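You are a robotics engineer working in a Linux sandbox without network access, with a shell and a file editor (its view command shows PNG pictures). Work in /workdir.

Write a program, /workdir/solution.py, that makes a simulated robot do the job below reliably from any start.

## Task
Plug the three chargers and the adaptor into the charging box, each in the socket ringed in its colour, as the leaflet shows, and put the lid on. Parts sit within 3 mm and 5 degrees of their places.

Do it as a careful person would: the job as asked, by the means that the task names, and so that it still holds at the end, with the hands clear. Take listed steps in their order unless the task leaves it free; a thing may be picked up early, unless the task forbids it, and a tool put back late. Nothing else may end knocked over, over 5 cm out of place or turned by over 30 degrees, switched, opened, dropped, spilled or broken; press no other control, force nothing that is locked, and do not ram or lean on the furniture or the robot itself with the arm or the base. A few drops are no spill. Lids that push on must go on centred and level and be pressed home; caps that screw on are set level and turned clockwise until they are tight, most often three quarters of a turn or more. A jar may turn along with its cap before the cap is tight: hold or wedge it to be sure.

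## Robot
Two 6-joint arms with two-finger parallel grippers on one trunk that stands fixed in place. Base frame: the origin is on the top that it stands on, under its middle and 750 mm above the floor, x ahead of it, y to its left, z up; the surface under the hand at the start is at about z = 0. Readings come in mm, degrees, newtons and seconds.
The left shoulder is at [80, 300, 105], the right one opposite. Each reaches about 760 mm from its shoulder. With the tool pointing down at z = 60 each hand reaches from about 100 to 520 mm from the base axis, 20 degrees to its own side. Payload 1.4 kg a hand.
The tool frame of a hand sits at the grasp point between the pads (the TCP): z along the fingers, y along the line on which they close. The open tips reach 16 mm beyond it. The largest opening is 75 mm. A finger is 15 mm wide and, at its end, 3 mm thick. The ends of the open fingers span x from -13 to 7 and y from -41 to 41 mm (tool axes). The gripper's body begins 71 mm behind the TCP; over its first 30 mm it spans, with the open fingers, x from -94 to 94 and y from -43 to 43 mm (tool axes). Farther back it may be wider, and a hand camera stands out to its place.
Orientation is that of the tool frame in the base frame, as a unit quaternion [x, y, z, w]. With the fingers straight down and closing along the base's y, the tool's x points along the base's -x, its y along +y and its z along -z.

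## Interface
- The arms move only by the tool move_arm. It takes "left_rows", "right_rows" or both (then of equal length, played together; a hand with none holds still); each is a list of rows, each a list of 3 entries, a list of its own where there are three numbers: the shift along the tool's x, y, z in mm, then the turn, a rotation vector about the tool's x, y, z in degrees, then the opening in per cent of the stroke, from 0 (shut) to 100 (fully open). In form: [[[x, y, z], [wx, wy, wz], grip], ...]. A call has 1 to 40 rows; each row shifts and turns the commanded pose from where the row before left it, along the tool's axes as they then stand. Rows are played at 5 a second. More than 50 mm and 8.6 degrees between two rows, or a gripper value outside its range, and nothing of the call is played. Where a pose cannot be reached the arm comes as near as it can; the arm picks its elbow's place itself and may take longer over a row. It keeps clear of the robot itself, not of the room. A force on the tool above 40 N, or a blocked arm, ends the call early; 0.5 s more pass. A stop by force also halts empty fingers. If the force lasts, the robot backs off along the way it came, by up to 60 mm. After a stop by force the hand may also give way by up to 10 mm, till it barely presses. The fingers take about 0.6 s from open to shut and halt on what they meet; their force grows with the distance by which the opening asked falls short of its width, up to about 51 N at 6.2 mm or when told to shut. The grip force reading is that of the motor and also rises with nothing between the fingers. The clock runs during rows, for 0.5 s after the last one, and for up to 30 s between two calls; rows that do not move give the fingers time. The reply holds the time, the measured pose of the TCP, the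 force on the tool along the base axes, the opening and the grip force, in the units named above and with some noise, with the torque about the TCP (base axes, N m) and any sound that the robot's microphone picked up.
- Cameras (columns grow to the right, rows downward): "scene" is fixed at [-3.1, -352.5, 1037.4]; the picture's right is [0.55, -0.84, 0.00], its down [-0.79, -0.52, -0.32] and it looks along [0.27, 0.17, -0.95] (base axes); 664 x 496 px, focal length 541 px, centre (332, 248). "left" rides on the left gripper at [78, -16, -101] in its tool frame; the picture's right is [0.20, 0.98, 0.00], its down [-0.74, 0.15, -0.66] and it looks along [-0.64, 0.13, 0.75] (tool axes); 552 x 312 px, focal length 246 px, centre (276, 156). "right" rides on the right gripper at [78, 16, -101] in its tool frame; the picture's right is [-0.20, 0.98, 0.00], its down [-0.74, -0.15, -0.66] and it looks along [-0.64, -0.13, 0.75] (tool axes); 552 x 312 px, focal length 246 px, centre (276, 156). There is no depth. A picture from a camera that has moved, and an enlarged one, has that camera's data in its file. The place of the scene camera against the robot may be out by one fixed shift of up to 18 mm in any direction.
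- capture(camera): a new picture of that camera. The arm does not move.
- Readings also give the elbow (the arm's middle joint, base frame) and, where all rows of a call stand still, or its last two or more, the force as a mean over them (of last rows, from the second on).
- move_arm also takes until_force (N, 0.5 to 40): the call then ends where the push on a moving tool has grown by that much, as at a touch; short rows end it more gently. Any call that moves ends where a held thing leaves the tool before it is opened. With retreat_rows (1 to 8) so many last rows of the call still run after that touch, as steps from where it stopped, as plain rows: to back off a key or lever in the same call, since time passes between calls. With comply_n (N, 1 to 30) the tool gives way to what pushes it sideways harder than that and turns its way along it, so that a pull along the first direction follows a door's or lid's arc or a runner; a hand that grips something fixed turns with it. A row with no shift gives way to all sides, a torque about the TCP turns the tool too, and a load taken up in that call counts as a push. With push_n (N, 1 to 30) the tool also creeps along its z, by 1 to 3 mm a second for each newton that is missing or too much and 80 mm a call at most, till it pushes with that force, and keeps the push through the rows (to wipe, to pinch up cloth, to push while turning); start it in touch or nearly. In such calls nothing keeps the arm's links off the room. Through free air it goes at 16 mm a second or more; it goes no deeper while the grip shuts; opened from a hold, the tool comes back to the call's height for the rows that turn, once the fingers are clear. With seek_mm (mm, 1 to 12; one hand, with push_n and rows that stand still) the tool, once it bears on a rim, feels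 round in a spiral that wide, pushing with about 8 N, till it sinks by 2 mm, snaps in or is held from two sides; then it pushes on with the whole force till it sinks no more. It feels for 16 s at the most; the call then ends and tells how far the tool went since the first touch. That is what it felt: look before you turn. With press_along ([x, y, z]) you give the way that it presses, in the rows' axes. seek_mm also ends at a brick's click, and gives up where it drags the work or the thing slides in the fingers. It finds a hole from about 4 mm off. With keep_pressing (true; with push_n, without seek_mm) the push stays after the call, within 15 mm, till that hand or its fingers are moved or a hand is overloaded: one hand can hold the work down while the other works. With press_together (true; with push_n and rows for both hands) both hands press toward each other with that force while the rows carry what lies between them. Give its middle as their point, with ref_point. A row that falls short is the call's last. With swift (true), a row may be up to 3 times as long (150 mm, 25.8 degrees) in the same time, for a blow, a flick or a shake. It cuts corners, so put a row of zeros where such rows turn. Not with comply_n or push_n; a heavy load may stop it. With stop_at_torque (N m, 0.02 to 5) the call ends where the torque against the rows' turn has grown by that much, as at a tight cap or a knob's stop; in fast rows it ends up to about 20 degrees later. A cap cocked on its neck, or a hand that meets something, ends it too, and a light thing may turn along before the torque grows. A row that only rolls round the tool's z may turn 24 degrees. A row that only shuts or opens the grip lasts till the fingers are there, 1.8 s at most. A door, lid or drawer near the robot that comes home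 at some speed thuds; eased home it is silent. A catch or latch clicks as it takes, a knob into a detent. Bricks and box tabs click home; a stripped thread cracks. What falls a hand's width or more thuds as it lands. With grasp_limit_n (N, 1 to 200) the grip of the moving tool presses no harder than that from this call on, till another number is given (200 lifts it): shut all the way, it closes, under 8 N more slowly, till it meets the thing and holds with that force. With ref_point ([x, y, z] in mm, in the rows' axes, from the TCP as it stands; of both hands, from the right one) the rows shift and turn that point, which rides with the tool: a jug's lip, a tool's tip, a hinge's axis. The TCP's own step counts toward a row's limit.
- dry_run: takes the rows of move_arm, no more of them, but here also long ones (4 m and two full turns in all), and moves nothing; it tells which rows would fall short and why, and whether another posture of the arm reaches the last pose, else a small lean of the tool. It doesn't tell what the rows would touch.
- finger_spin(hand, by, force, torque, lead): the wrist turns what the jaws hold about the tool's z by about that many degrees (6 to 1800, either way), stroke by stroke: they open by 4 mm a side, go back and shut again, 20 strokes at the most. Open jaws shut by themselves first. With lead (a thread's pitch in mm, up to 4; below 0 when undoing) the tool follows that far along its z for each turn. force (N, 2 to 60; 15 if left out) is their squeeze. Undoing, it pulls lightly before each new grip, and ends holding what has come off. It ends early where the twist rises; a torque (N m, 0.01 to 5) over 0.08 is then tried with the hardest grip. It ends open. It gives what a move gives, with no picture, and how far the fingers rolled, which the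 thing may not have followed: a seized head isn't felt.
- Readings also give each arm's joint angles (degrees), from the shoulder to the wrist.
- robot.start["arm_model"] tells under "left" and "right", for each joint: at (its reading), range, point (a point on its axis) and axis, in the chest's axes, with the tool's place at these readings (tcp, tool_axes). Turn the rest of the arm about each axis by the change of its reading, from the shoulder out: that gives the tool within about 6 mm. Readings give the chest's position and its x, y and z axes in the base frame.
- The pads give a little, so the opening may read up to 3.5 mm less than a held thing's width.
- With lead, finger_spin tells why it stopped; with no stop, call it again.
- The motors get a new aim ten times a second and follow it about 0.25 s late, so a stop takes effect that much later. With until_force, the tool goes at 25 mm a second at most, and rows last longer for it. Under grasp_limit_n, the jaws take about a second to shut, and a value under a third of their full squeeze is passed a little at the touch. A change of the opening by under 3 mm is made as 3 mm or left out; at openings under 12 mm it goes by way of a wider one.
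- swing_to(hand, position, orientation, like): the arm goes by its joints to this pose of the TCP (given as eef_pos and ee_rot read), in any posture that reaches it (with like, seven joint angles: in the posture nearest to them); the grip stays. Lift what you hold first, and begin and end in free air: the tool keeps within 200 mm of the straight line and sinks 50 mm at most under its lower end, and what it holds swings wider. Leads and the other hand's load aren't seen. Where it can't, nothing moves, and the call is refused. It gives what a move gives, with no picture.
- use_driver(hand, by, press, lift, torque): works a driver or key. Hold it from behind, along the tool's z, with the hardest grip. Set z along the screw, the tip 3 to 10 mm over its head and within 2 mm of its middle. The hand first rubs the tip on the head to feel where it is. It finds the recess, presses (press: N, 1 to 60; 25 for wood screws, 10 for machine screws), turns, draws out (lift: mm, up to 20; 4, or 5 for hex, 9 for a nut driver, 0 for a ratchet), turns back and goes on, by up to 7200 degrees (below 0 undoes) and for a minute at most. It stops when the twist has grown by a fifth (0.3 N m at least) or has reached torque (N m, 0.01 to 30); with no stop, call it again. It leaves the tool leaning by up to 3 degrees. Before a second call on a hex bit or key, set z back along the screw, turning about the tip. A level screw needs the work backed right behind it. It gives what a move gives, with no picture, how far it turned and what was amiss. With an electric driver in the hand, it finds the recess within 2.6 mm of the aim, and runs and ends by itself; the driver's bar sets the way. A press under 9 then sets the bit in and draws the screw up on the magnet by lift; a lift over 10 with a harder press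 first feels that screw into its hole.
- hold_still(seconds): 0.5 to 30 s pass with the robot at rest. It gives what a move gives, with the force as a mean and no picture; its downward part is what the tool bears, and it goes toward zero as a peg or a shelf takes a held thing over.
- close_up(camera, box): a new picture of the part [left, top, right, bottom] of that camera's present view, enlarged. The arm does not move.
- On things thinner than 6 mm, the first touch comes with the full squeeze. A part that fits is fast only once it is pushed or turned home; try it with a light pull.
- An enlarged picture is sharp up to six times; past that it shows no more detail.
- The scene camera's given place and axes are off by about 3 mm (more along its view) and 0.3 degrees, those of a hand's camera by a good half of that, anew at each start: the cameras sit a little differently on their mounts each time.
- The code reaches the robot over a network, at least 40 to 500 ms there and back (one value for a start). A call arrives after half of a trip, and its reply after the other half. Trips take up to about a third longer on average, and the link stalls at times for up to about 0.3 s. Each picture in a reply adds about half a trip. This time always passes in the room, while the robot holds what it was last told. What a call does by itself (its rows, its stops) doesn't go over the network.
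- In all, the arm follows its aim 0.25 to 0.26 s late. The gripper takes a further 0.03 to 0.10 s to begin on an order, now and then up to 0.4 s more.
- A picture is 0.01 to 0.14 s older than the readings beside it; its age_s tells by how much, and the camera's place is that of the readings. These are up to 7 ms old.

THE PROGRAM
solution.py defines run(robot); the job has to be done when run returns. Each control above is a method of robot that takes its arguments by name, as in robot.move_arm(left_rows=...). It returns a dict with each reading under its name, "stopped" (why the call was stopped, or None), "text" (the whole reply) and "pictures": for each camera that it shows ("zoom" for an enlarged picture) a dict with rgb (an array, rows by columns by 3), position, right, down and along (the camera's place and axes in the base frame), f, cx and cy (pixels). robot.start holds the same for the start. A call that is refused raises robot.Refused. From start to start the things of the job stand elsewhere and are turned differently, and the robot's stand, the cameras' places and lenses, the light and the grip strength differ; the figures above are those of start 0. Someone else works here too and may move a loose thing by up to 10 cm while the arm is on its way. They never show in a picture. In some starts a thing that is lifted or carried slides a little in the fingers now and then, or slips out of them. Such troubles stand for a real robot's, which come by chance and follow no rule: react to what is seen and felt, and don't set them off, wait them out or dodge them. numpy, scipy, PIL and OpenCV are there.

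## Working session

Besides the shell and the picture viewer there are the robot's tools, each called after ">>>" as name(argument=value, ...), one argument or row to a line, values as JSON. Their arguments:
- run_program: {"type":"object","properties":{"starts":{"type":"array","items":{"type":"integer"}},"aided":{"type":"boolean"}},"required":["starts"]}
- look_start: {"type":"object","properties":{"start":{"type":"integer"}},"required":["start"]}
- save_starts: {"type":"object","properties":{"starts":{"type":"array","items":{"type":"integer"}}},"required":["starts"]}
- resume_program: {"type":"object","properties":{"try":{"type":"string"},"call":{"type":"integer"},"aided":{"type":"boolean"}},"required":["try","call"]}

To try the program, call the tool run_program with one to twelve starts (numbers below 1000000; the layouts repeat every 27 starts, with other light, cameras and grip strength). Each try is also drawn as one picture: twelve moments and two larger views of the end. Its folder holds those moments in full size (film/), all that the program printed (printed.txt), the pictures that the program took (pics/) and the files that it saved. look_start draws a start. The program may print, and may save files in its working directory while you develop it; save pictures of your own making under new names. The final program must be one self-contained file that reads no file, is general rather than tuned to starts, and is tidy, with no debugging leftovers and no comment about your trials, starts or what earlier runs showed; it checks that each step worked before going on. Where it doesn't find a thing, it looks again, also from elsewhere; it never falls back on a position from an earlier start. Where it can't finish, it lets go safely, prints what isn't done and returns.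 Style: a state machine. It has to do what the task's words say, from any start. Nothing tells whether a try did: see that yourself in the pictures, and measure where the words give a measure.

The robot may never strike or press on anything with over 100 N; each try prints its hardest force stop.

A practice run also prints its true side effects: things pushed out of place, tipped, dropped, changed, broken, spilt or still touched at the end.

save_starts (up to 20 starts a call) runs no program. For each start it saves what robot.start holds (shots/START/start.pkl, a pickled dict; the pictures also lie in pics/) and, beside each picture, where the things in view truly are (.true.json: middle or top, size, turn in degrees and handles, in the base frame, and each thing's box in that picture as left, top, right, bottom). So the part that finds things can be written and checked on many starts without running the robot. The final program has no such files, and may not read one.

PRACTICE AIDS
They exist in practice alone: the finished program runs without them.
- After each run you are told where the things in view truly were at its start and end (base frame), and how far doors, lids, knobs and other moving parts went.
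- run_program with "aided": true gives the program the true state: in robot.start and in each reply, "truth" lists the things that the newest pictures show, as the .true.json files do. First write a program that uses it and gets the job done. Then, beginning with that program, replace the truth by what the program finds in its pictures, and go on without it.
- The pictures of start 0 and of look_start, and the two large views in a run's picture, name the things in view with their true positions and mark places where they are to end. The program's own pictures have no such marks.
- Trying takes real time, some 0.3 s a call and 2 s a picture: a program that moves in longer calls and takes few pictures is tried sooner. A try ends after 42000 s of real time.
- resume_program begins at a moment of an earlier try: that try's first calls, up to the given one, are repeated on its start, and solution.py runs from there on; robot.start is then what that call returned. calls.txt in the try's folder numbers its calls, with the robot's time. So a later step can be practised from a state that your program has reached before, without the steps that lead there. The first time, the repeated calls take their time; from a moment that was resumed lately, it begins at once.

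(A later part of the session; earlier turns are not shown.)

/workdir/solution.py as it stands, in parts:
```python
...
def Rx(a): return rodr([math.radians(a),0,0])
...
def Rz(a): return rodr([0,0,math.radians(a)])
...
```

View /workdir/view/a.png

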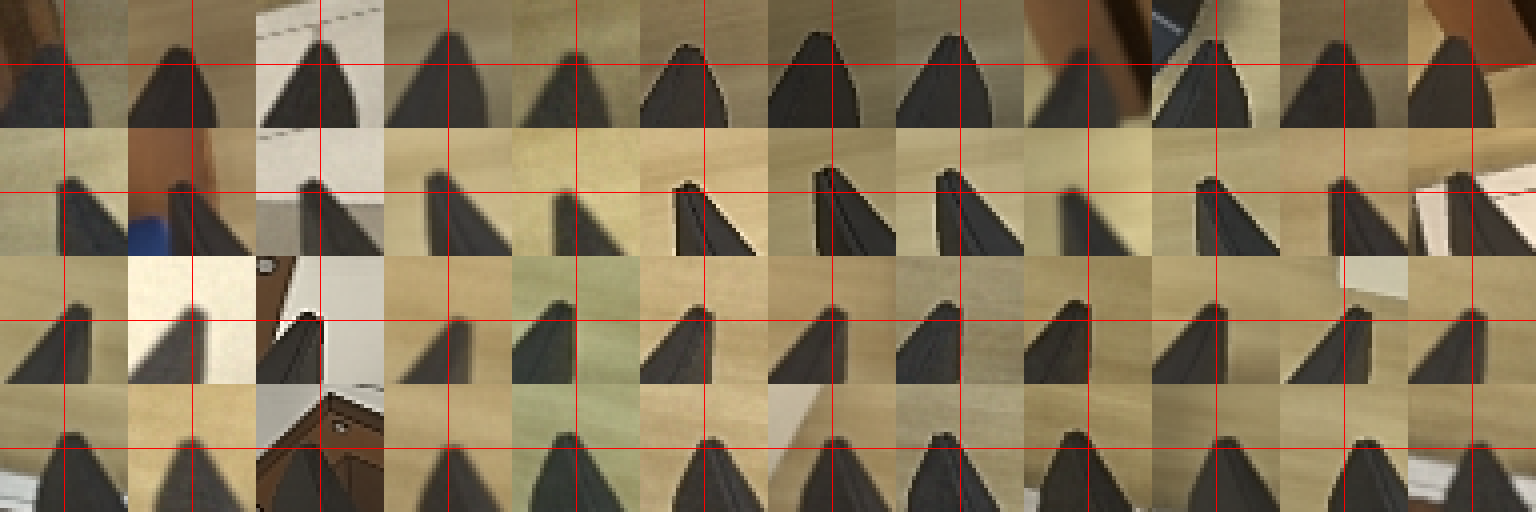

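```bash
cd /workdir
mkdir -p src; cat > build.sh <<'E'
#!/bin/bash
cd /workdir; cat src/[0-9]*.py > dev/sol.py; cat dev/sol.py "$@" > solution.py; python3 -m py_compile solution.py
E
chmod +x build.sh
cat > src/10_geometry.py <<'E'
"""Plug three chargers and an adaptor into the charging box and put the lid on.

A lying plug cannot be pushed into a socket with the grasp that lifts it, so it
is stood in the slot of the charger holder and taken again from above.  The
joint readings are too coarse for the pin holes: every grasp and insertion is
aimed by fitting the things' edges in the hand camera's pictures.

Lengths are in mm, poses are 4 x 4 matrices in the base frame.
"""
import itertools
import math

import cv2
import numpy as np
from scipy.optimize import least_squares
from scipy.spatial.transform import Rotation


class Setback(Exception):
    """A step did not work out; the state machine decides what comes next."""


# ---------------------------------------------------------------- geometry

def pose(rotation=None, position=(0, 0, 0)):
    out = np.eye(4)
    if rotation is not None:
        out[:3, :3] = rotation
    out[:3, 3] = position
    return out


def shift(x=0.0, y=0.0, z=0.0):
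    return pose(None, (x, y, z))


def spin(axis, radians):
    """Turns about coordinate axis 0, 1 or 2, for one angle or an array of them."""
    radians = np.asarray(radians, float)
    out = np.tile(np.eye(4), radians.shape + (1, 1))
    i, j = (axis + 1) % 3, (axis + 2) % 3
    out[..., i, i] = out[..., j, j] = np.cos(radians)
    out[..., j, i] = np.sin(radians)
    out[..., i, j] = -np.sin(radians)
    return out


def turn(axis, degrees):
    return spin("xyz".index(axis), np.radians(degrees))


def inverse(a):
    return np.linalg.inv(a)


def carry(a, points):
    """Points (n, 3) moved by one pose or by a stack of poses."""
    moved = np.asarray(points, float) @ np.swapaxes(a[..., :3, :3], -1, -2)
    return moved + (a[:3, 3] if a.ndim == 2 else a[..., None, :3, 3])


def unit(v):
    v = np.asarray(v, float)
    return v / np.maximum(np.linalg.norm(v, axis=-1, keepdims=True), 1e-9)


def nudged(a, step):
    """The pose shifted by step[:3] and turned about its origin by step[3:]."""
    return pose(cv2.Rodrigues(np.asarray(step[3:], float))[0] @ a[:3, :3], a[:3, 3] + step[:3])


def offset(a, b):
    """The step for which nudged(a, step) is b."""
    return np.r_[b[:3, 3] - a[:3, 3], Rotation.from_matrix(b[:3, :3] @ a[:3, :3].T).as_rotvec()]


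def gap(a, b):
    """Distance and angle (degrees) between two poses."""
    step = offset(a, b)
    return np.linalg.norm(step[:3]), math.degrees(np.linalg.norm(step[3:]))


def heading(a):
    return math.degrees(math.atan2(a[1, 0], a[0, 0]))


def standing(x, y, yaw=0.0, z=0.0):
    return shift(x, y, z) @ turn("z", yaw)


class Block:
    """A cuboid with rounded edges."""

    def __init__(self, low, high, radius=0.0, frame=None):
        low, high = np.array(low, float), np.array(high, float)
        self.half = (high - low) / 2
        self.radius = radius
        self.frame = (np.eye(4) if frame is None else frame) @ pose(None, (low + high) / 2)

    def at(self, frame):
        return Block(-self.half, self.half, self.radius, frame @ self.frame)

    def corners(self):
        return carry(self.frame, self.half * list(itertools.product((-1, 1), repeat=3)))

    def distance(self, points):
        over = np.abs((points - self.frame[:3, 3]) @ self.frame[:3, :3]) - self.half
        return np.linalg.norm(np.maximum(over, 0), axis=-1) + np.minimum(over.max(-1), 0)

    def hides(self, eye, points, skin=0.3):
        """Which of the points the block covers as seen from the eye."""
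        back = inverse(self.frame)
        start = carry(back, eye)
        ray = carry(back, points) - start
        ray = np.where(np.abs(ray) < 1e-9, 1e-9, ray)
        half = self.half - skin
        a, b = (-half - start) / ray, (half - start) / ray
        enter, leave = np.minimum(a, b).max(1), np.maximum(a, b).min(1)
        return (enter < leave) & (enter < 1) & (leave > 0)


E
cat > src/20_things.py <<'E'
# ---------------------------------------------------------------- the things

PIN_LENGTH, PIN_SPACING, PIN_RADIUS = 19.0, 19.0, 2.0
BOX_HEIGHT, STRIP_TOP, RAIL_TOP = 82.0, 33.0, 27.0
RING_RADII, HOLE_RADIUS = (16.2, 21.0), 3.0
LID_LIP, LID_TOP, HANDLE_TOP, HANDLE_WIDTH = 6.0, 10.0, 35.0, 12.0
SOCKETS = {"blue": 88.0, "black": 36.0, "pink": -16.0, "grey": -68.0}  # in the leaflet's order


class Thing:
    """A rigid thing made of blocks; pose is None until it has been seen."""

    def __init__(self, name, blocks):
        self.name, self.blocks, self.pose = name, blocks, None

    def solids(self, at=None):
        return [block.at(self.pose if at is None else at) for block in self.blocks]

    def surface(self, spacing=9.0):
        """Points along the blocks' edges, to test the thing when it is carried."""
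        points = []
        for block in self.blocks:
            ticks = [np.linspace(-h, h, max(2, int(2 * h / spacing) + 1)) for h in block.half]
            grid = np.array(list(itertools.product(*ticks)))
            points.append(carry(block.frame, grid[(np.abs(grid) >= block.half - 1e-6).sum(1) >= 2]))
        return np.vstack(points)


class Plug(Thing):
    """Origin between the pins' roots, x along the pair of pins, pins along -z."""

    def __init__(self, name, width, depth, height, overhang=0.0):
        self.size = np.array([width, depth, height])
        self.middle = np.array([-overhang, 0, height / 2])
        self.symmetric = overhang == 0
        reach = PIN_SPACING / 2 + PIN_RADIUS
        super().__init__(name, [
            Block(self.middle - self.size / 2, self.middle + self.size / 2, 2.5),
            Block((-reach, -PIN_RADIUS, -PIN_LENGTH), (reach, PIN_RADIUS, 0))])

    def resting(self, face, x, y, yaw, floor=0.0):
        """Its pose with a face of LIES on a level floor and its body's middle over x, y."""
        turned = turn("z", yaw) @ LIES[face]
        height = floor + np.abs(turned[2, :3]) @ self.size / 2
        return shift(x, y, height) @ turned @ pose(None, -self.middle)

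    def centre(self):
        return carry(self.pose, self.middle)

    def face(self):
        return max(LIES, key=lambda name: LIES[name][2, :3] @ self.pose[2, :3])


LIES = {"back": turn("x", 90), "front": turn("x", -90), "left": turn("y", -90),
        "right": turn("y", 90), "top": turn("x", 180), "bottom": np.eye(4)}


def make_plugs():
    return [Plug("blue", 34, 26, 34), Plug("black", 40, 34, 42),
            Plug("pink", 36, 28, 38), Plug("grey", 66, 40, 36, overhang=14.0)]


def make_box():
    """Origin under its middle, y along the row of sockets toward the blue one."""
    walls = [Block((x, -130, 0), (x + 3, 130, BOX_HEIGHT), 0.8) for x in (-55, 52)]
    walls += [Block((-52, y, 0), (52, y + 3, BOX_HEIGHT), 0.8) for y in (-130, 127)]
    return Thing("box", walls + [Block((-25.5, -102, 0), (25.5, 118, STRIP_TOP), 1.0)])


def make_holder():
    """Origin under its middle, x along the slot."""
    rails = [Block((-135, y, 4), (135, y + 20, RAIL_TOP), 0.5) for y in (-24.5, 4.5)]
    return Thing("holder", rails + [Block((-140, -30, 0), (140, 30, 4), 0.5)])


def make_lid():
    """Origin under its middle, x along its length."""
    return Thing("lid", [
        Block((-131, -56, LID_LIP), (131, 56, LID_TOP), 1.0),
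        Block((-45, -HANDLE_WIDTH / 2, LID_TOP), (45, HANDLE_WIDTH / 2, HANDLE_TOP), 2.0)])


E
cat > src/30_kinematics.py <<'E'
# ---------------------------------------------------------------- an arm's shape

BASES = {"left": np.array([60.0, 300.0, 0.0]), "right": np.array([60.0, -300.0, 0.0])}
SHOULDER, UPPER_ARM, FOREARM, WRIST = (20.0, 105.0), 264.0, (245.0, 60.0), 74.0
FLANGE = turn("y", 90) @ shift(44.0, 0, 166.3)
JOINT_LIMITS = np.radians([[-140, 140], [-80, 110], [-66, 85], [-88, 88], [-72, 72], [-118, 118]])
STROKE = 75.0
FINGER_BACK = ([-75, -56, -50, -32, 16], [-96, -96, -75, -48, -6])  # tool z, x of the slanted edge
FINGER_THICKNESS = ([-75, -52, -12, 16], [21, 21, 7, 3])
FINGER_FRONT, FINGER_TIP = 7.0, 16.0


def camera_mount(side):
    s = 1 if side == "right" else -1
    axes = [[-0.203 * s, 0.9792, 0], [-0.7385, -0.153 * s, -0.6567], [-0.643, -0.1333 * s, 0.7542]]
    return pose(Rotation.from_matrix(np.array(axes).T).as_matrix(), (77.8, 16.05 * s, -101.35))


def link_frames(q):
    """Frames of upper arm, forearm, wrist and tool over the arm's base, for joints (..., 6)."""
    q = np.moveaxis(np.asarray(q, float), -1, 0)
    upper = spin(2, q[0]) @ shift(SHOULDER[0], 0, SHOULDER[1]) @ spin(1, q[1])
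    fore = upper @ shift(z=UPPER_ARM) @ spin(1, q[2])
    wrist = fore @ shift(FOREARM[0], 0, FOREARM[1]) @ spin(1, q[3])
    return upper, fore, wrist, wrist @ shift(WRIST) @ spin(2, q[4]) @ spin(0, q[5]) @ FLANGE


def solve_joints(tool):
    """Joints for tool poses (..., 4, 4) over the arm's base; NaN beyond its length."""
    hub = tool @ inverse(FLANGE)
    yaw = np.arctan2(hub[..., 1, 3], hub[..., 0, 3])
    hub = spin(2, -yaw) @ hub
    pitch = np.arctan2(-hub[..., 2, 0], hub[..., 0, 0])
    out = hub[..., 0, 3] - SHOULDER[0] - WRIST * np.cos(pitch)
    up = hub[..., 2, 3] - SHOULDER[1] + WRIST * np.sin(pitch)
    span = np.hypot(out, up)
    cosine = (UPPER_ARM ** 2 + span ** 2 - math.hypot(*FOREARM) ** 2) / (2 * UPPER_ARM * span)
    lean = np.arctan2(out, up) - np.arccos(np.where(np.abs(cosine) <= 1, cosine, np.nan))
    slope = np.arctan2(UPPER_ARM * np.cos(lean) - up, out - UPPER_ARM * np.sin(lean))
    slope = slope + math.atan2(FOREARM[1], FOREARM[0])
    return np.stack([yaw, lean, slope - lean, pitch - slope,
                     np.arcsin(np.clip(hub[..., 1, 0], -1, 1)),
                     np.arctan2(-hub[..., 1, 2], hub[..., 1, 1])], -1)


def joint_margin(q):
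    """Degrees to the nearest joint limit; negative where the joints cannot be had."""
    margin = np.minimum(q - JOINT_LIMITS[:, 0], JOINT_LIMITS[:, 1] - q).min(-1)
    return np.degrees(np.nan_to_num(margin, nan=-1.0))


def hand_balls(side, opening):
    """Balls (x, y, z, radius) that fill the hand, swollen by the doubt about its turn."""
    balls = []
    for z in (14, 9, 3, -4, -12, -21, -31, -42, -54, -64):
        radius = np.interp(z, *FINGER_THICKNESS) / 2
        low, high = np.interp(z, *FINGER_BACK) + radius, FINGER_FRONT - radius
        for x in np.linspace(low, high, int((high - low) / (3 + radius)) + 2):
            balls += [(x, s * (opening / 2 + radius), z, radius) for s in (-1, 1)]
    balls += [(x, y, -80, 17) for x in np.linspace(-82, -7, 4) for y in (-30, -10, 10, 30)]
    balls += [(-44, 0, -110, 31), (-44, 0, -140, 31), (-44, 0, -170, 36), (-83, 0, -185, 38),
              (-86, 0, -104, 16)]
    lens = np.array([88, 18 if side == "right" else -18, -112])
    balls += [(*((1 - t) * np.array([-15, 0, -126]) + t * lens), 7) for t in np.linspace(0.15, 0.8, 6)]
    balls = np.array(balls + [(*lens, 17)], float)
    balls[:, 3] += 0.025 * np.linalg.norm(balls[:, :3], axis=1)
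    return balls


LINK_BALLS = (np.array([(0, 0, z, 42) for z in np.linspace(40, UPPER_ARM, 6)]),
              np.array([(x, 0, FOREARM[1], 38) for x in np.linspace(45, FOREARM[0], 6)]),
              np.array([(40, 0, 20, 42)]))


def finger_outlines(opening):
    """Corner points of convex pieces that cover the fingers and the palm in a picture."""
    pieces = []
    for s in (-1, 1):
        for levels in ((FINGER_TIP, -12), (-12, -32, -52, -75)):
            pieces.append(np.array([
                (x, s * (opening / 2 + y), z) for z in levels
                for x in (FINGER_FRONT, np.interp(z, *FINGER_BACK))
                for y in (0, np.interp(z, *FINGER_THICKNESS))]))
    return pieces + [Block((-96, -60, -85), (FINGER_FRONT, 60, -63)).corners()]


E
cat > src/40_arm.py <<'E'
# ---------------------------------------------------------------- moving an arm

class Arm:
    """One arm: its calibrated kinematics, what it holds, and its moves."""

    # Doubt about the joints' zeros, the base's place and lean, and the camera's place.
    DOUBT = np.r_[np.radians([2.0] * 6), 10, 10, 4, np.radians([0.4, 0.4, 0.05]), 1.2, 1.2, 1.2]

    def __init__(self, link, side):
        self.link, self.side = link, side
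        self.errors = np.zeros(len(self.DOUBT))
        self.sightings = []
        self.opening = STROKE
        self.held = None
        self.in_hand = None

    def reading(self, name):
        return self.link.readings[f"{self.side}_{name}"]

    def width(self):
        return float(self.reading("width"))

    def joints(self):
        read = pose(Rotation.from_quat(self.reading("ee_rot")).as_matrix(), self.reading("eef_pos"))
        return solve_joints(pose(None, -BASES[self.side]) @ read)

    def base(self, errors=None):
        return nudged(pose(None, BASES[self.side]), (self.errors if errors is None else errors)[6:12])

    def mount(self, errors=None):
        return pose(None, (self.errors if errors is None else errors)[12:]) @ camera_mount(self.side)

    def tool(self, q=None, errors=None):
        """Where the tool truly is at these joint readings."""
        errors = self.errors if errors is None else errors
        return self.base(errors) @ link_frames((self.joints() if q is None else q) + errors[:6])[3]

    def solve(self, tool):
        return solve_joints(inverse(self.base()) @ tool) - self.errors[:6]

    def calibrate(self, camera):
        """Refit the arm's errors, given where its camera truly is now."""
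        self.sightings.append((self.joints(), camera))
        q = np.array([joints for joints, _ in self.sightings])
        seen = np.array([where for _, where in self.sightings])

        def misfit(scaled):
            errors = scaled * self.DOUBT
            tools, true = self.tool(q, errors), seen @ inverse(self.mount(errors))
            turns = Rotation.from_matrix(true[:, :3, :3] @ np.swapaxes(tools[:, :3, :3], 1, 2))
            misses = np.c_[(true - tools)[:, :3, 3] / 1.0, np.degrees(turns.as_rotvec()) / 0.3]
            return np.r_[(misses / (1 + misses ** 2 / 9) ** 0.25).ravel(), scaled]

        self.errors = least_squares(misfit, self.errors / self.DOUBT).x * self.DOUBT

    def balls(self, q, opening):
        """Centres (n, m, 3) and radii (m) of the balls of hand and links; the links come last."""
        *links, tool = [self.base() @ frame for frame in link_frames(np.atleast_2d(q) + self.errors[:6])]
        parts = [(tool, hand_balls(self.side, opening))] + list(zip(links[::-1], LINK_BALLS[::-1]))
        return (np.concatenate([carry(frame, balls[:, :3]) for frame, balls in parts], 1),
                np.concatenate([balls[:, 3] for _, balls in parts]))

    def grip_value(self):
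        return float(np.clip(100 * self.opening / STROKE, 0, 100))

    def play(self, path, **options):
        """Run through joint readings, one row each; returns why it stopped early, or None."""
        tools = link_frames(np.vstack([self.joints(), path]))[3]
        steps = inverse(tools[:-1]) @ tools[1:]
        turns = np.degrees(Rotation.from_matrix(steps[:, :3, :3]).as_rotvec())
        rows = [[step[:3, 3].round(3).tolist(), twist.round(3).tolist(), self.grip_value()]
                for step, twist in zip(steps, turns)]
        for first in range(0, len(rows), 40):
            stopped = self.link.move(self.side, rows[first:first + 40], **options)
            if stopped:
                return stopped
        return None

    def wait(self, rows=2, **options):
        return self.link.move(self.side, [[[0, 0, 0], [0, 0, 0], self.grip_value()]] * rows, **options)

    def set_opening(self, opening):
        self.opening = min(opening, STROKE)
        self.wait(4)

    def line(self, goal, pace=20.0, **options):
        """Move the tool straight to a pose, by pace mm a row."""
        start = self.tool()
        distance, angle = gap(start, goal)
        count = math.ceil(max(distance / pace, angle / 6, 1))
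        step = offset(start, goal)
        path = self.solve(np.array([nudged(start, step * k / count) for k in range(1, count + 1)]))
        if joint_margin(path[-1]) < -1.5 or np.isnan(path).any():
            raise Setback(f"the {self.side} arm cannot reach its aim")
        return self.play(np.vstack([path, path[-1]]), **options)

    def settle(self, goal, within=1.0, tries=4, pace=20.0):
        """Move to a pose and make up for the joints' friction."""
        for _ in range(tries):
            stopped = self.line(goal, pace)
            if stopped:
                raise Setback(f"the {self.side} arm was stopped: {stopped}")
            distance, angle = gap(self.tool(), goal)
            if distance < within and angle < max(0.6, within / 2):
                break


class Link:
    """The calls to the robot, and its newest readings."""

    def __init__(self, robot):
        self.robot, self.readings = robot, dict(robot.start)

    def move(self, side, rows, **options):
        try:
            reply = self.robot.move_arm(**{f"{side}_rows": rows}, **options)
        except self.robot.Refused as refusal:
            raise Setback(f"a move was refused: {refusal}") from None
        self.readings.update(reply)
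        return reply["stopped"]

    def picture(self, camera, box=None):
        if box is None:
            return self.robot.capture(camera=camera)["pictures"][camera]
        return self.robot.close_up(camera=camera, box=box)["pictures"]["zoom"]


E
cat > src/60_planning.py <<'E'
# ---------------------------------------------------------------- free space

class World:
    """What is known of the table, and how much room an arm has over it."""

    FIXTURES = [Block((-120, -48, 0), (48, 48, 110)), Block((-300, -30, 0), (26, 30, 900))]
    LEAFLET_SLOPE = 0.42  # mm that it leans back for each mm of height

    def __init__(self, arms):
        self.arms = arms
        self.box, self.holder, self.lid = make_box(), make_holder(), make_lid()
        self.plugs = make_plugs()
        self.table = TableMap()

    def things(self, without=()):
        return [thing for thing in [self.box, self.holder, self.lid] + self.plugs
                if thing.pose is not None and thing not in without
                and all(thing is not arm.held for arm in self.arms.values())]

    def solids(self, without=()):
        blocks = [block for thing in self.things(without) for block in thing.solids()]
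        if self.box.pose is not None:
            cord = self.box.pose @ standing(55, -108, -30)
            blocks.append(Block((0, -12, 0), (300, 12, 20), frame=cord))
        feet = [Block(base - (42, 42, 0), base + (50, 42, 135)) for base in BASES.values()]
        return blocks + self.FIXTURES + feet

    def socket(self, plug, box=None):
        box = self.box.pose if box is None else box
        return box @ standing(0, SOCKETS[plug.name], 90, STRIP_TOP)

    def distance(self, points, radii, solids):
        """Room (n) that rows of balls (n, m, 3) have from the solids, the leaflet and the walls."""
        room = (self.table.room(points, self.LEAFLET_SLOPE) - radii).min(1)
        low, high = (points - radii[:, None]).min(1), (points + radii[:, None]).max(1)
        for block in solids:
            corners = block.corners()
            near = ((low < corners.max(0) + 40) & (high > corners.min(0) - 40)).all(1)
            if near.any():
                room[near] = np.minimum(room[near], (block.distance(points[near]) - radii).min(1))
        return np.minimum(room, 40.0)

    def room(self, arm, q, opening, without=(), load=None):
        """Room from the things and height over the table at each of the joint readings q."""
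        points, radii = arm.balls(q, opening)
        upper = len(LINK_BALLS[0])
        own, own_radii = points[:, -upper:], radii[-upper:]
        points, radii = points[:, :-upper], radii[:-upper]
        hand = len(radii) - len(LINK_BALLS[1]) - len(LINK_BALLS[2])
        bulky = np.flatnonzero(radii[:hand] > 15)
        apart = np.linalg.norm(points[:, bulky, None] - own[:, None], axis=-1)
        room = (apart - radii[bulky, None] - own_radii).min((1, 2))
        if load is not None:
            points = np.concatenate([points, carry(arm.tool(np.atleast_2d(q)), load)], 1)
            radii = np.r_[radii, np.zeros(len(load))]
        for other in self.arms.values():
            if other is not arm:
                centres, sizes = other.balls(other.joints(), STROKE)
                for centre, size in zip(centres[0, sizes > 20], sizes[sizes > 20]):
                    apart = np.linalg.norm(points[:, radii > 15] - centre, axis=-1)
                    room = np.minimum(room, (apart - radii[radii > 15] - size - 25).min(1))
        room = np.minimum(room, self.distance(points, radii, self.solids(without)))
        return room, (points[..., 2] - radii).min(1)


def raised(arm, q, height):
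    """Joint readings that lift the tool straight up, letting it lean out where it must."""
    path = [q]
    while (tool := arm.tool(path[-1]))[2, 3] < height - 1:
        outward = np.array([math.sin(path[-1][0]), -math.cos(path[-1][0]), 0])
        rise = [0, 0, min(15, height - tool[2, 3])]
        options = arm.solve(np.array([nudged(tool, np.r_[rise, lean * outward])
                                      for lean in np.radians(np.arange(0, 12, 1.5))]))
        fine = joint_margin(options) >= min(2.5, joint_margin(path[-1]))
        if not fine.any():
            break
        path.append(options[fine.argmax()])
    return path


def in_rows(corners):
    """A path of joint readings cut into rows, with a short rest at each corner."""
    rows = []
    for a, b in zip(corners[:-1], corners[1:]):
        tools = link_frames(np.linspace(a, b, 9))[3]
        distance, angle = np.max([gap(s, t) for s, t in zip(tools[:-1], tools[1:])], 0) * 8
        count = math.ceil(max(distance / 35, angle / 7.5, 1e-6))
        rows += list(np.linspace(a, b, count + 1)[1:]) + [b] * (count > 1)
    return np.array(rows + [corners[-1]])


def route(world, arm, goal, without=(), wanted=20.0):
    """Rows to the joint readings `goal` along the lowest path with room to spare."""
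    start = arm.joints()
    load = None if arm.held is None else carry(arm.in_hand, arm.held.surface())
    opening = arm.width()

    def drawn_in(q, posture):
        return np.r_[q[0], np.radians(posture), q[4:]]

    def candidates():
        yield [start, goal]
        for posture in (None, (0, 8, 62), (-15, 10, 55), (-35, 25, 50)):
            for height in (85, 115, 145, 185, 240):
                up, down = raised(arm, start, height), raised(arm, goal, height)[::-1]
                middle = [drawn_in(q, posture) for q in (up[-1], down[0])] if posture else []
                yield up + middle + down

    best, best_spare = None, -np.inf
    for corners in candidates():
        rows = in_rows(corners)
        fine = np.vstack([start, rows])
        fine = np.vstack([np.linspace(a, b, 4)[:-1] for a, b in zip(fine[:-1], fine[1:])])
        room = np.minimum(*world.room(arm, fine, opening, without, load))
        hand = carry(arm.tool(fine), [(0, 0, 0)])[:, 0]
        need = np.minimum.reduce([np.full(len(room), wanted)] + [
            room[end] - 2 + 0.15 * np.linalg.norm(hand - hand[end], axis=1) for end in (0, -1)])
        spare = (room - need).min()
        if spare >= 0:
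            return rows
        if spare > best_spare and (room >= min(3, room[0] - 1, room[-1] - 1)).all():
            best, best_spare = rows, spare
    if best is None:
        raise Setback(f"no free way for the {arm.side} arm")
    return best


# ---------------------------------------------------------------- grasps and regrasps

class Grasp:
    """The tool's pose in a thing's frame, with the width that the fingers close on."""

    def __init__(self, frame, width, cost=0.0):
        self.frame, self.width, self.cost = frame, width, cost

    def opening(self, spare):
        return min(STROKE, self.width + 2 * spare)


def plug_grasps(plug):
    """Grasps across a plug's width or depth, from all round and to three depths."""
    grasps = []
    for axis, sign, angle in itertools.product((0, 1), (1, -1), range(-178, 180, 4)):
        closing, sideways = sign * np.eye(3)[axis], np.eye(3)[1 - axis]
        along = math.sin(math.radians(angle)) * sideways - math.cos(math.radians(angle)) * np.eye(3)[2]
        across = np.cross(closing, along)
        middle = plug.middle * (1, 1, 1) if axis == 0 else plug.middle * (0.5, 1, 1)
        inside = plug.size / 2 - 5.0 - 6.5 * np.abs(across)
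        for depth, cost in ((10, 0.0), (3, 0.2), (-1, 0.6)) if abs(angle) < 32 else ((10, 0.0),):
            tip = middle + np.clip(depth * along, -inside, inside)
            frame = pose(np.c_[across, closing, along], tip - FINGER_TIP * along)
            grasps.append(Grasp(frame, plug.size[axis], cost))
    return grasps


class Station:
    """A pose in which a plug can rest: on the table, in the holder or in its socket."""

    LIFT = {"table": 35.0, "holder": 35.0, "socket": 30.0}
    SPARE = {"table": 9.0, "holder": 9.0, "socket": 3.0}  # of each open finger

    def __init__(self, kind, where, cost=0.0):
        self.kind, self.pose, self.cost = kind, where, cost


def grasp_costs(world, arm, plug, stations, grasps):
    """How awkward each grasp is at each station; infinite where it cannot be made."""
    frames = np.array([grasp.frame for grasp in grasps])
    costs = np.full((len(stations), len(grasps)), np.inf)
    widths = np.array([grasp.width for grasp in grasps])
    for kind in {station.kind for station in stations}:
        rows = np.array([i for i, station in enumerate(stations) if station.kind == kind])
        tools = np.array([stations[i].pose for i in rows])[:, None] @ frames
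        tilt = np.degrees(np.arctan2(tools[..., 2, 0], -tools[..., 2, 2]))  # > 0: camera up
        level = np.abs(tools[..., 2, 1]) < 0.45
        low, high = (-31, 3) if kind == "socket" else (-63, 52)
        i, j = np.nonzero(level & (tilt > low) & (tilt < high))
        if not len(i):
            continue
        tools, tilt = tools[i, j], tilt[i, j]
        q = arm.solve(tools)
        margin = np.minimum(joint_margin(q), joint_margin(arm.solve(shift(z=Station.LIFT[kind]) @ tools)))
        for width in np.unique(widths):
            k = np.flatnonzero((margin > 3) & (widths[j] == width))
            if not len(k):
                continue
            opening = min(STROKE, width + 2 * Station.SPARE[kind])
            room, height = world.room(arm, q[k], opening, without=[plug])
            cost = 1 + 3 / np.maximum(room, 0.1) + 2 / margin[k] + 1 / np.maximum(height, 0.1)
            if kind == "socket":
                pins_abreast = np.abs(frames[j[k], 0, 1]) > 0.7
                cost += np.where(pins_abreast, ((tilt[k] + 14) / 14) ** 2, 1 + ((tilt[k] + 22) / 14) ** 2)
            else:
                cost += (tilt[k] / 70) ** 2
            costs[rows[i[k]], j[k]] = np.where((room > 1.0) & (height > 1.5), cost, np.inf)
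    return costs + [grasp.cost for grasp in grasps] + [[station.cost] for station in stations]


class Regrasps:
    """The cheapest chain of grasps and stations that brings a plug into its socket."""

    def __init__(self, world, plug, arms, with_table):
        self.world, self.plug, self.arms = world, plug, arms
        self.grasps = plug_grasps(plug)
        turns = (0, 180) if plug.symmetric else (0,)
        self.stations = [Station("socket", world.socket(plug) @ turn("z", a)) for a in turns]
        self.stations += self.holder_stations() + (self.table_stations() if with_table else [])
        self.costs = np.hstack([grasp_costs(world, arm, plug, self.stations, self.grasps) for arm in arms])
        self.remaining = np.array([0 if s.kind == "socket" else np.inf for s in self.stations])
        for _ in range(4):
            self.onward = (self.costs + self.remaining[:, None]).min(0)
            self.remaining = np.minimum(self.remaining, (self.costs + self.onward).min(1))

    def room_for(self, where, without):
        points = carry(where, self.plug.surface())[None]
        return self.world.distance(points, np.zeros(points.shape[1]), self.world.solids(without))[0]

    def holder_stations(self):
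        holder, stations = self.world.holder, []
        if holder.pose is None:
            return []
        for x, yaw in itertools.product(range(-105, 106, 15), (0, 180)):
            where = holder.pose @ standing(x, 0, yaw, RAIL_TOP) @ shift(-self.plug.middle[0])
            if self.room_for(where, [self.plug, holder]) > 12:
                stations.append(Station("holder", where, abs(x) / 600))
        return stations

    def table_stations(self):
        spots = self.world.table.bare_spots(40)
        flat = np.c_[spots, np.full(len(spots), 15.0)][:, None]
        spots = spots[self.world.distance(flat, np.array([45.0]), self.world.solids([self.plug])) > 12]
        detour = sum(np.linalg.norm(spots - thing.pose[:2, 3], axis=1)
                     for thing in (self.plug, self.world.holder) if thing.pose is not None)
        chosen = []
        for k in np.argsort(detour):
            if len(chosen) < 16 and all(np.linalg.norm(spots[k] - spots[c]) > 65 for c in chosen):
                chosen.append(k)
        face = self.plug.face()
        faces = ("back", "front") if face in ("top", "bottom") else (face,)
        return [Station("table", self.plug.resting(face, *spots[k], yaw), 0.5 + detour[k] / 1000)
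                for k in chosen for face in faces for yaw in range(0, 360, 30)]

    def first_grasp(self, shunned=()):
        """Cost, arm and grasp with which to take the plug from where it is."""
        here = [Station("holder" if self.plug.face() == "bottom" else "table", self.plug.pose)]
        total = self.onward + np.hstack([
            grasp_costs(self.world, arm, self.plug, here, self.grasps)[0] for arm in self.arms])
        options = list(itertools.product(self.arms, self.grasps))
        for side, frame in shunned:
            total += [2.0 * (arm.side == side and gap(grasp.frame, frame)[1] < 10) for arm, grasp in options]
        best = int(total.argmin())
        return (total[best], *options[best])

    def next_station(self, arm, grasp, shunned=()):
        """Cost and station to which the arm best takes the plug that it holds with this grasp."""
        total = grasp_costs(self.world, arm, self.plug, self.stations, [grasp])[:, 0] + self.remaining
        for where in shunned:
            total += [2.0 * (s.kind != "socket" and gap(s.pose, where)[0] < 25) for s in self.stations]
        best = int(total.argmin())
        return total[best], self.stations[best]


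E
cat > dev/plantest.py <<'E'
import sys,json,pickle,time; sys.path.insert(0,'/workdir/dev')
import sol; from sol import *
np.set_printoptions(precision=1,suppress=True,linewidth=170)
from truth import *
class FakeTable:
    def __init__(s): pass
    def room(s,p,slope):
        far=np.where(p[...,1]>s.leaf[1]-210-40,s.leaf[0]-100,700)
        return np.minimum((far+slope*p[...,2]-p[...,0])*.92,p[...,1]-(s.box[1]-600))
    def bare_spots(s,r): return np.array([(x,y) for x in range(0,600,20) for y in range(int(s.box[1])-500,int(s.box[1])+300,20)],float)
sol.TableMap=FakeTable
class FL:
    def __init__(s,st): s.readings=dict(st)
def setq(arm,q):
    T=pose(None,BASES[arm.side])@link_frames(q)[3]; arm.link.readings[arm.side+'_eef_pos']=T[:3,3]; arm.link.readings[arm.side+'_ee_rot']=Rotation.from_matrix(T[:3,:3]).as_quat()
def tilt(T): return round(math.degrees(math.atan2(T[2,0],-T[2,2])))
for s in map(int,sys.argv[1:]):
    st=pickle.load(open(f'/workdir/shots/{s}/start.pkl','rb')); link=FL(st); arms={a:Arm(link,a) for a in BASES}; w=World(arms)
    th=load_truth(s); set_world(w,th); w.table.box=th['charging box']['centre']; w.table.leaf=th.get('leaflet0',{'centre':[w.table.box[0]+320,w.table.box[1]+50]})['centre']
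    for a,sg in (('left',1),('right',-1)): setq(arms[a],np.radians([35*sg,-30,30,80,0,0]))
    out=f'{s} by{w.table.box[1]:.0f}:'; t0=time.time()
    for p in w.plugs:
        if p.pose is None: continue
        out+=f' |{p.name[:3]}'
        for k in range(5):
            r=Regrasps(w,p,list(arms.values()),False); c,arm,g=r.first_grasp()
            if c>11: r=Regrasps(w,p,list(arms.values()),True); c,arm,g=r.first_grasp()
            if not np.isfinite(c): out+=' NONE'; p.pose=w.socket(p); break
            c2,stn=r.next_station(arm,g)
            out+=(f'({c:.0f})' if k==0 else '')+f" {arm.side[0].upper()}{'W' if g.width==p.size[0] else 'T'}{tilt(p.pose@g.frame)}>{stn.kind[0]}{tilt(stn.pose@g.frame)}"; p.pose=stn.pose
            if stn.kind=='socket': break
    print(out,f'{time.time()-t0:.0f}s',flush=True)
E
cat > dev/truth.py <<'E'
import json,numpy as np
from sol import *
NAMES={'blue':'blue charger','black':'black charger','pink':'pink charger','grey':'grey adaptor'}
def index_truth(lst,th=None):
    th={} if th is None else th
    for t in lst:
        n=t['name']
        if n=='leaflet': n='leaflet0' if ('leaflet0' not in th or t['centre'][1]<=th['leaflet0']['centre'][1]) else 'leaflet1'
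        th[n]=t
    return th
def load_truth(s):
    th={}
    for c in ['scene','left','right']: index_truth(json.load(open(f'/workdir/shots/{s}/pics/000_{c}.true.json'))['things'],th)
    if 'leaflet0' in th and th['leaflet0']['centre'][1]>th['charging box']['centre'][1]+300: del th['leaflet0']
    return th
def plug_truth(p,t):
    return pose(None,t['centre'])@turn('z',t['yaw'])@turn('x',t['tilt'])@shift(-p.middle[0],0,-(p.size[2]-19)/2)
def set_world(w,th):
    for thing,n,d in ((w.box,'charging box',90),(w.holder,'charger holder',90),(w.lid,'charging box lid',0)):
        if n in th: thing.pose=standing(*th[n]['centre'][:2],th[n]['yaw']+d)
    for p in w.plugs:
        if NAMES[p.name] in th: p.pose=plug_truth(p,th[NAMES[p.name]])
E
./build.sh; python3 - <<'E'
import sys,pickle; sys.path.insert(0,'/workdir/dev')
from sol import *
D=pickle.load(open('/workdir/dev/cal4.pkl','rb'))
for e in D[::12]:
    class L: readings=e[1]
    a=Arm(L,e[0]); print(np.degrees(a.joints()).round(1),e[1][e[0]+'_joint angles'],(a.tool()[:3,3]-e[1][e[0]+'_eef_pos']).round(2))
E
timeout 550 python3 dev/plantest.py $(seq 0 26)
```

```text
[ 71.1  11.1  -2.7  68.5 -28.3 -57.3] [71.1, 11.2, 0.0, 87.2, 68.6, 118.3, -57.3] [0. 0. 0.]
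[ 55.3  21.2 -22.5  84.3  12.4 109.8] [55.2, 21.2, 0.0, 67.6, 84.3, 77.6, 109.8] [0. 0. 0.]
[-72.8  -0.6  19.1  70.1  26.9  56.9] [72.9, -0.6, 0.0, 109.2, 70.0, 117.0, -56.8] [0. 0. 0.]
[-45.6  -2.3   3.1  83.1   3.4  55.2] [45.6, -2.4, 0.0, 93.1, 83.1, 93.4, -55.2] [0. 0. 0.]
0 by-120: |blu(3) RW-14>s-14 |bla(8) RW-44>h46 RW-14>s-14 |pin(13) LW-28>t-28 RW-48>h42 RW-14>s-14 |gre(12) RW12>t0 RW-48>h42 RT-22>s-22 9s
1 by-20: |blu(3) RW-14>s-14 |bla(7) RW-44>h46 RW-14>s-14 |pin(13) LW-12>t-12 RW-40>h50 RW-14>s-14 |gre(13) RW-8>t-8 RW-48>h42 RT-22>s-22 11s
2 by-320: |blu(11) RW-8>t-8 RW36>h-54 RW-14>s-14 |bla NONE |pin(9) RW-48>h42 RT-22>s-22 |gre(14) RW-4>t-4 RW36>h-54 RT-6>s-6 11s
3 by80: |blu(13) LW-12>t-12 RW-44>h46 LW-22>s-22 |bla(11) RW0>t0 RW-48>h42 RW-14>s-14 |pin(13) LW-20>t-20 RW-48>h42 RW-14>s-14 |gre(9) RW37>h-58 LT-26>s-26 18s
4 by80: |blu(12) RW-4>t-4 RW36>h-54 LW-14>s-14 |bla(7) RW-44>h46 RW-14>s-14 |pin(8) RW-44>h46 RW-14>s-14 |gre(12) RW0>t0 RW-48>h42 LT-26>s-26 13s
5 by80: |blu(4) RT-22>s-22 |bla(7) RW36>h-54 LW-14>s-14 |pin(4) RW-14>s-14 |gre(13) LW-16>t-16 LW36>h-54 RT-22>s-22 11s
6 by80: |blu(8) RW-40>h50 LW-22>s-22 |bla(7) RW-44>h46 RW-14>s-14 |pin(12) RW-12>t-12 RW36>h-54 RW-14>s-14 |gre(9) RW32>h-58 LT-26>s-26 11s
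7 by80: |blu(11) RW-40>h50 RT-22>s-22 |bla(7) RW36>h-54 RW-14>s-14 |pin(8) RW-48>h42 RW-14>s-14 |gre(12) RW0>t0 RW36>h-54 LT-26>s-26 11s
8 by-120: |blu(12) RW-8>t-8 RW36>h-54 RW-14>s-14 |bla(11) RW-4>t-4 RW36>h-54 RW-14>s-14 |pin NONE |gre(8) RW36>h-54 RT-22>s-22 16s
9 by-320: |blu(12) RW0>t0 RW36>h-54 RW-14>s-14 |bla(12) RW-12>t-12 RW36>h-54 RW-14>s-14 |pin(12) RW-4>t-4 RW36>h-54 RW-14>s-14 |gre(9) RW32>h-58 RT-14>s-14 11s
10 by80: |blu(12) LW-8>t-8 RW-44>h46 LW-18>s-18 |bla(12) RW-12>t-12 RW-48>h42 RW-14>s-14 |pin(8) RW-40>h50 RW-14>s-14 |gre(11) RW-40>h50 LT-26>s-26 16s
11 by-120: |blu(12) RW-4>t-4 RW36>h-54 RW-14>s-14 |bla(12) RW-4>t-4 RW36>h-54 RW-14>s-14 |pin(13) RW-12>t-12 RW-48>h42 RW-14>s-14 |gre(8) RW-52>h38 RT-22>s-22 16s
12 by80: |blu NONE |bla(12) LW-8>t-8 RW-48>h42 RW-14>s-14 |pin(8) RW28>h-62 RW-14>s-14 |gre(13) LW-8>t-8 LW36>h-54 RT-22>s-22 13s
13 by-320: |blu(12) RW-4>t-4 RW36>h-54 RW-14>s-14 |bla(7) RW36>h-54 RW-14>s-14 4s
14 by-320: |blu(12) RW0>t0 RW36>h-54 RW-14>s-14 |bla(7) RW36>h-54 RW-14>s-14 |pin(12) RW0>t0 RW36>h-54 RW-14>s-14 |gre(15) RW10>t0 RW36>h-54 RT-18>s-18 13s
15 by80: |blu(12) LW4>t4 RW-48>h42 LW-18>s-18 |bla NONE |pin NONE |gre(12) RW0>t0 RW36>h-54 LT-26>s-26 18s
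16 by-320: |blu(3) RW-14>s-14 |bla(12) RW0>t0 RW36>h-54 RW-6>s-6 |pin(13) RW-8>t-8 RW36>h-54 RT-22>s-22 |gre(4) RT-22>s-22 5s
17 by80: |blu(14) RW12>t12 RW36>h-54 LW-14>s-14 |bla(12) LW-4>t-4 RW-48>h42 RW-14>s-14 |pin NONE |gre(12) RW0>t0 RW-48>h42 LT-26>s-26 19s
18 by-320: |blu(7) RW36>h-54 RW-14>s-14 |bla(7) RW32>h-58 RW-14>s-14 |pin(12) RW-12>t-12 RW36>h-54 RW-14>s-14 |gre(13) RW4>t4 RW36>h-54 RT-14>s-14 8s
19 by-120: |blu(8) RW-44>h46 RW-14>s-14 |bla(11) RW0>t0 RW36>h-54 RW-14>s-14 |pin(12) RW-4>t-4 RW36>h-54 RW-14>s-14 |gre(13) RW-16>t-16 RW36>h-54 RT-22>s-22 15s
20 by80: |blu(13) RW-12>t-12 RW36>h-54 LW-22>s-22 |bla(12) RW-12>t-12 RW-48>h42 RW-14>s-14 |pin NONE |gre(9) RW36>h-54 LT-26>s-26 16s
21 by-220: |blu(14) RW-4>t-4 RW-48>h42 RT-22>s-22 |bla NONE |pin(4) RW-14>s-14 |gre(14) LW-20>t-20 RW36>h-54 RT-22>s-22 11s
22 by-320: |blu(3) RW-14>s-14 |bla(11) RW0>t0 RW36>h-54 RW-14>s-14 |pin(8) RW32>h-58 RW-14>s-14 |gre(10) RW-48>h42 RT-14>s-14 6s
23 by80: |blu(8) RW-44>h46 RT-22>s-22 |bla(7) RW36>h-54 RW-14>s-14 |pin(12) LW-4>t-4 RW36>h-54 RW-14>s-14 |gre(8) RW36>h-54 LT-26>s-26 11s
24 by80: |blu(12) RW-8>t-8 RW36>h-54 LW-18>s-18 |bla(12) RW0>t0 RW-44>h46 RW-14>s-14 |pin NONE |gre(9) RW36>h-54 LT-26>s-26 15s
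25 by30: |blu NONE |bla(8) RW32>h-58 RW-14>s-14 |pin NONE |gre(13) RW-8>t-8 LW32>h-58 RT-22>s-22 12s
26 by-420: |blu(11) RW-12>t-12 RW36>h-54 RW-14>s-14 |bla(12) RW-12>t-12 RW36>h-54 RW-14>s-14 |pin(15) RW-16>t-16 RW36>h-54 RW-14>s-14 |gre(16) RW-12>t-12 RW36>h-54 RT-10>h-10 RT-22>s-22 14s
```

```bash
cd /workdir; python3 - <<'E'
import re
s=open('dev/plantest.py').read()
a=s.index("for s in map(int")
head=s[:a]+'''def setup(s):
    st=pickle.load(open(f'/workdir/shots/{s}/start.pkl','rb')); link=FL(st); arms={a:Arm(link,a) for a in BASES}; w=World(arms)
    th=load_truth(s); set_world(w,th); w.table.box=th['charging box']['centre']; w.table.leaf=th.get('leaflet0',{'centre':[w.table.box[0]+320,w.table.box[1]+50]})['centre']
    for a,sg in (('left',1),('right',-1)): setq(arms[a],np.radians([35*sg,-30,30,80,0,0]))
    return w,arms
'''
open('dev/fake.py','w').write(head)
body=s[a:].split('\n'); 
open('dev/plantest.py','w').write("from fake import *\n"+body[0]+"\n    w,arms=setup(s)\n"+'\n'.join(body[4:]))
E
cat > dev/why.py <<'E'
from fake import *
import cv2
cells=[]
for s,n in [(2,'black'),(8,'pink'),(12,'blue'),(15,'black'),(15,'pink'),(17,'pink'),(20,'pink'),(21,'black'),(24,'pink'),(25,'blue'),(25,'pink')]:
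    w,arms=setup(s); p=[p for p in w.plugs if p.name==n][0]
    for o in w.plugs[:w.plugs.index(p)]: o.pose=w.socket(o)
    G=plug_grasps(p); best=[]
    for arm in arms.values():
        T=p.pose@np.array([g.frame for g in G]); q=arm.solve(T); m=np.minimum(joint_margin(q),joint_margin(arm.solve(shift(z=35)@T)))
        for k in np.flatnonzero((m>1)&(np.abs(T[:,2,1])<.4)&(T[:,2,2]<-.6)):
            r,h=w.room(arm,q[k],G[k].opening(5),[p])
            P,R=arm.balls(q[k],G[k].opening(5)); D=np.array([b.distance(P[0,:-6])-R[:-6] for b in w.solids([p])]); i,j=np.unravel_index(D.argmin(),D.shape)
            best.append((round(min(r[0],h[0]),1),arm.side,tilt(T[k]),round(m[k]),round(D.min(),1),'blk',w.solids([p])[i].frame[:3,3].round().tolist(),'ball',carry(inverse(T[k]),P[0,j]).round().tolist()))
    print(s,n,max(best) if best else None)
    im=np.full((330,330,3),255,np.uint8); c=p.centre()
    for b in w.solids():
        uv=((c[:2]-b.corners()[:,:2])[:,::-1]*1.1+165).astype(np.int32); cv2.polylines(im,[cv2.convexHull(uv)],True,(0,0,0))
    cv2.putText(im,f'{s} {n}',(5,15),0,.5,(0,0,255)); cells.append(im)
cells.append(cells[0]*0)
cv2.imwrite('/workdir/view/a.png',np.vstack([np.hstack(cells[i:i+4]) for i in (0,4,8)]))
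E
python3 dev/why.py | sed 's/np.float64//g'
```

```text
2 black ((0.9), 'right', -48, 24, (0.9), 'blk', [264.0, -538.0, 16.0], 'ball', [-10.0, -27.0, 3.0])
8 pink ((-5.0), 'right', -16, 19, (-5.0), 'blk', [64.0, -300.0, 68.0], 'ball', [-7.0, -30.0, -80.0])
12 blue ((0.5), 'right', 16, 2, (0.5), 'blk', [-36.0, 0.0, 55.0], 'ball', [-3.0, 32.0, -54.0])
15 black ((-0.8), 'right', -48, 10, (-0.8), 'blk', [320.0, -170.0, 16.0], 'ball', [-10.0, 27.0, 9.0])
15 pink ((1.0), 'right', -36, 35, (1.0), 'blk', [320.0, -140.0, 16.0], 'ball', [3.0, -26.0, -12.0])
17 pink ((0.7), 'left', -16, 29, (0.7), 'blk', [-36.0, 0.0, 55.0], 'ball', [-82.0, -10.0, -80.0])
20 pink ((1.1), 'right', 0, 27, (1.1), 'blk', [270.0, -48.0, 41.0], 'ball', [-3.0, 33.0, -54.0])
21 black ((6.6), 'right', 0, 26, (38.4), 'blk', [270.0, -470.0, 16.0], 'ball', [-54.0, 34.0, -42.0])
24 pink ((-3.0), 'right', -8, 31, (-3.0), 'blk', [-36.0, 0.0, 55.0], 'ball', [-82.0, 30.0, -80.0])
25 blue ((4.7), 'left', 4, 3, (5.1), 'blk', [166.0, 30.0, 41.0], 'ball', [-3.0, 33.0, -54.0])
25 pink ((2.4), 'left', 24, 8, (2.4), 'blk', [274.0, 30.0, 41.0], 'ball', [-4.0, -33.0, -54.0])
```

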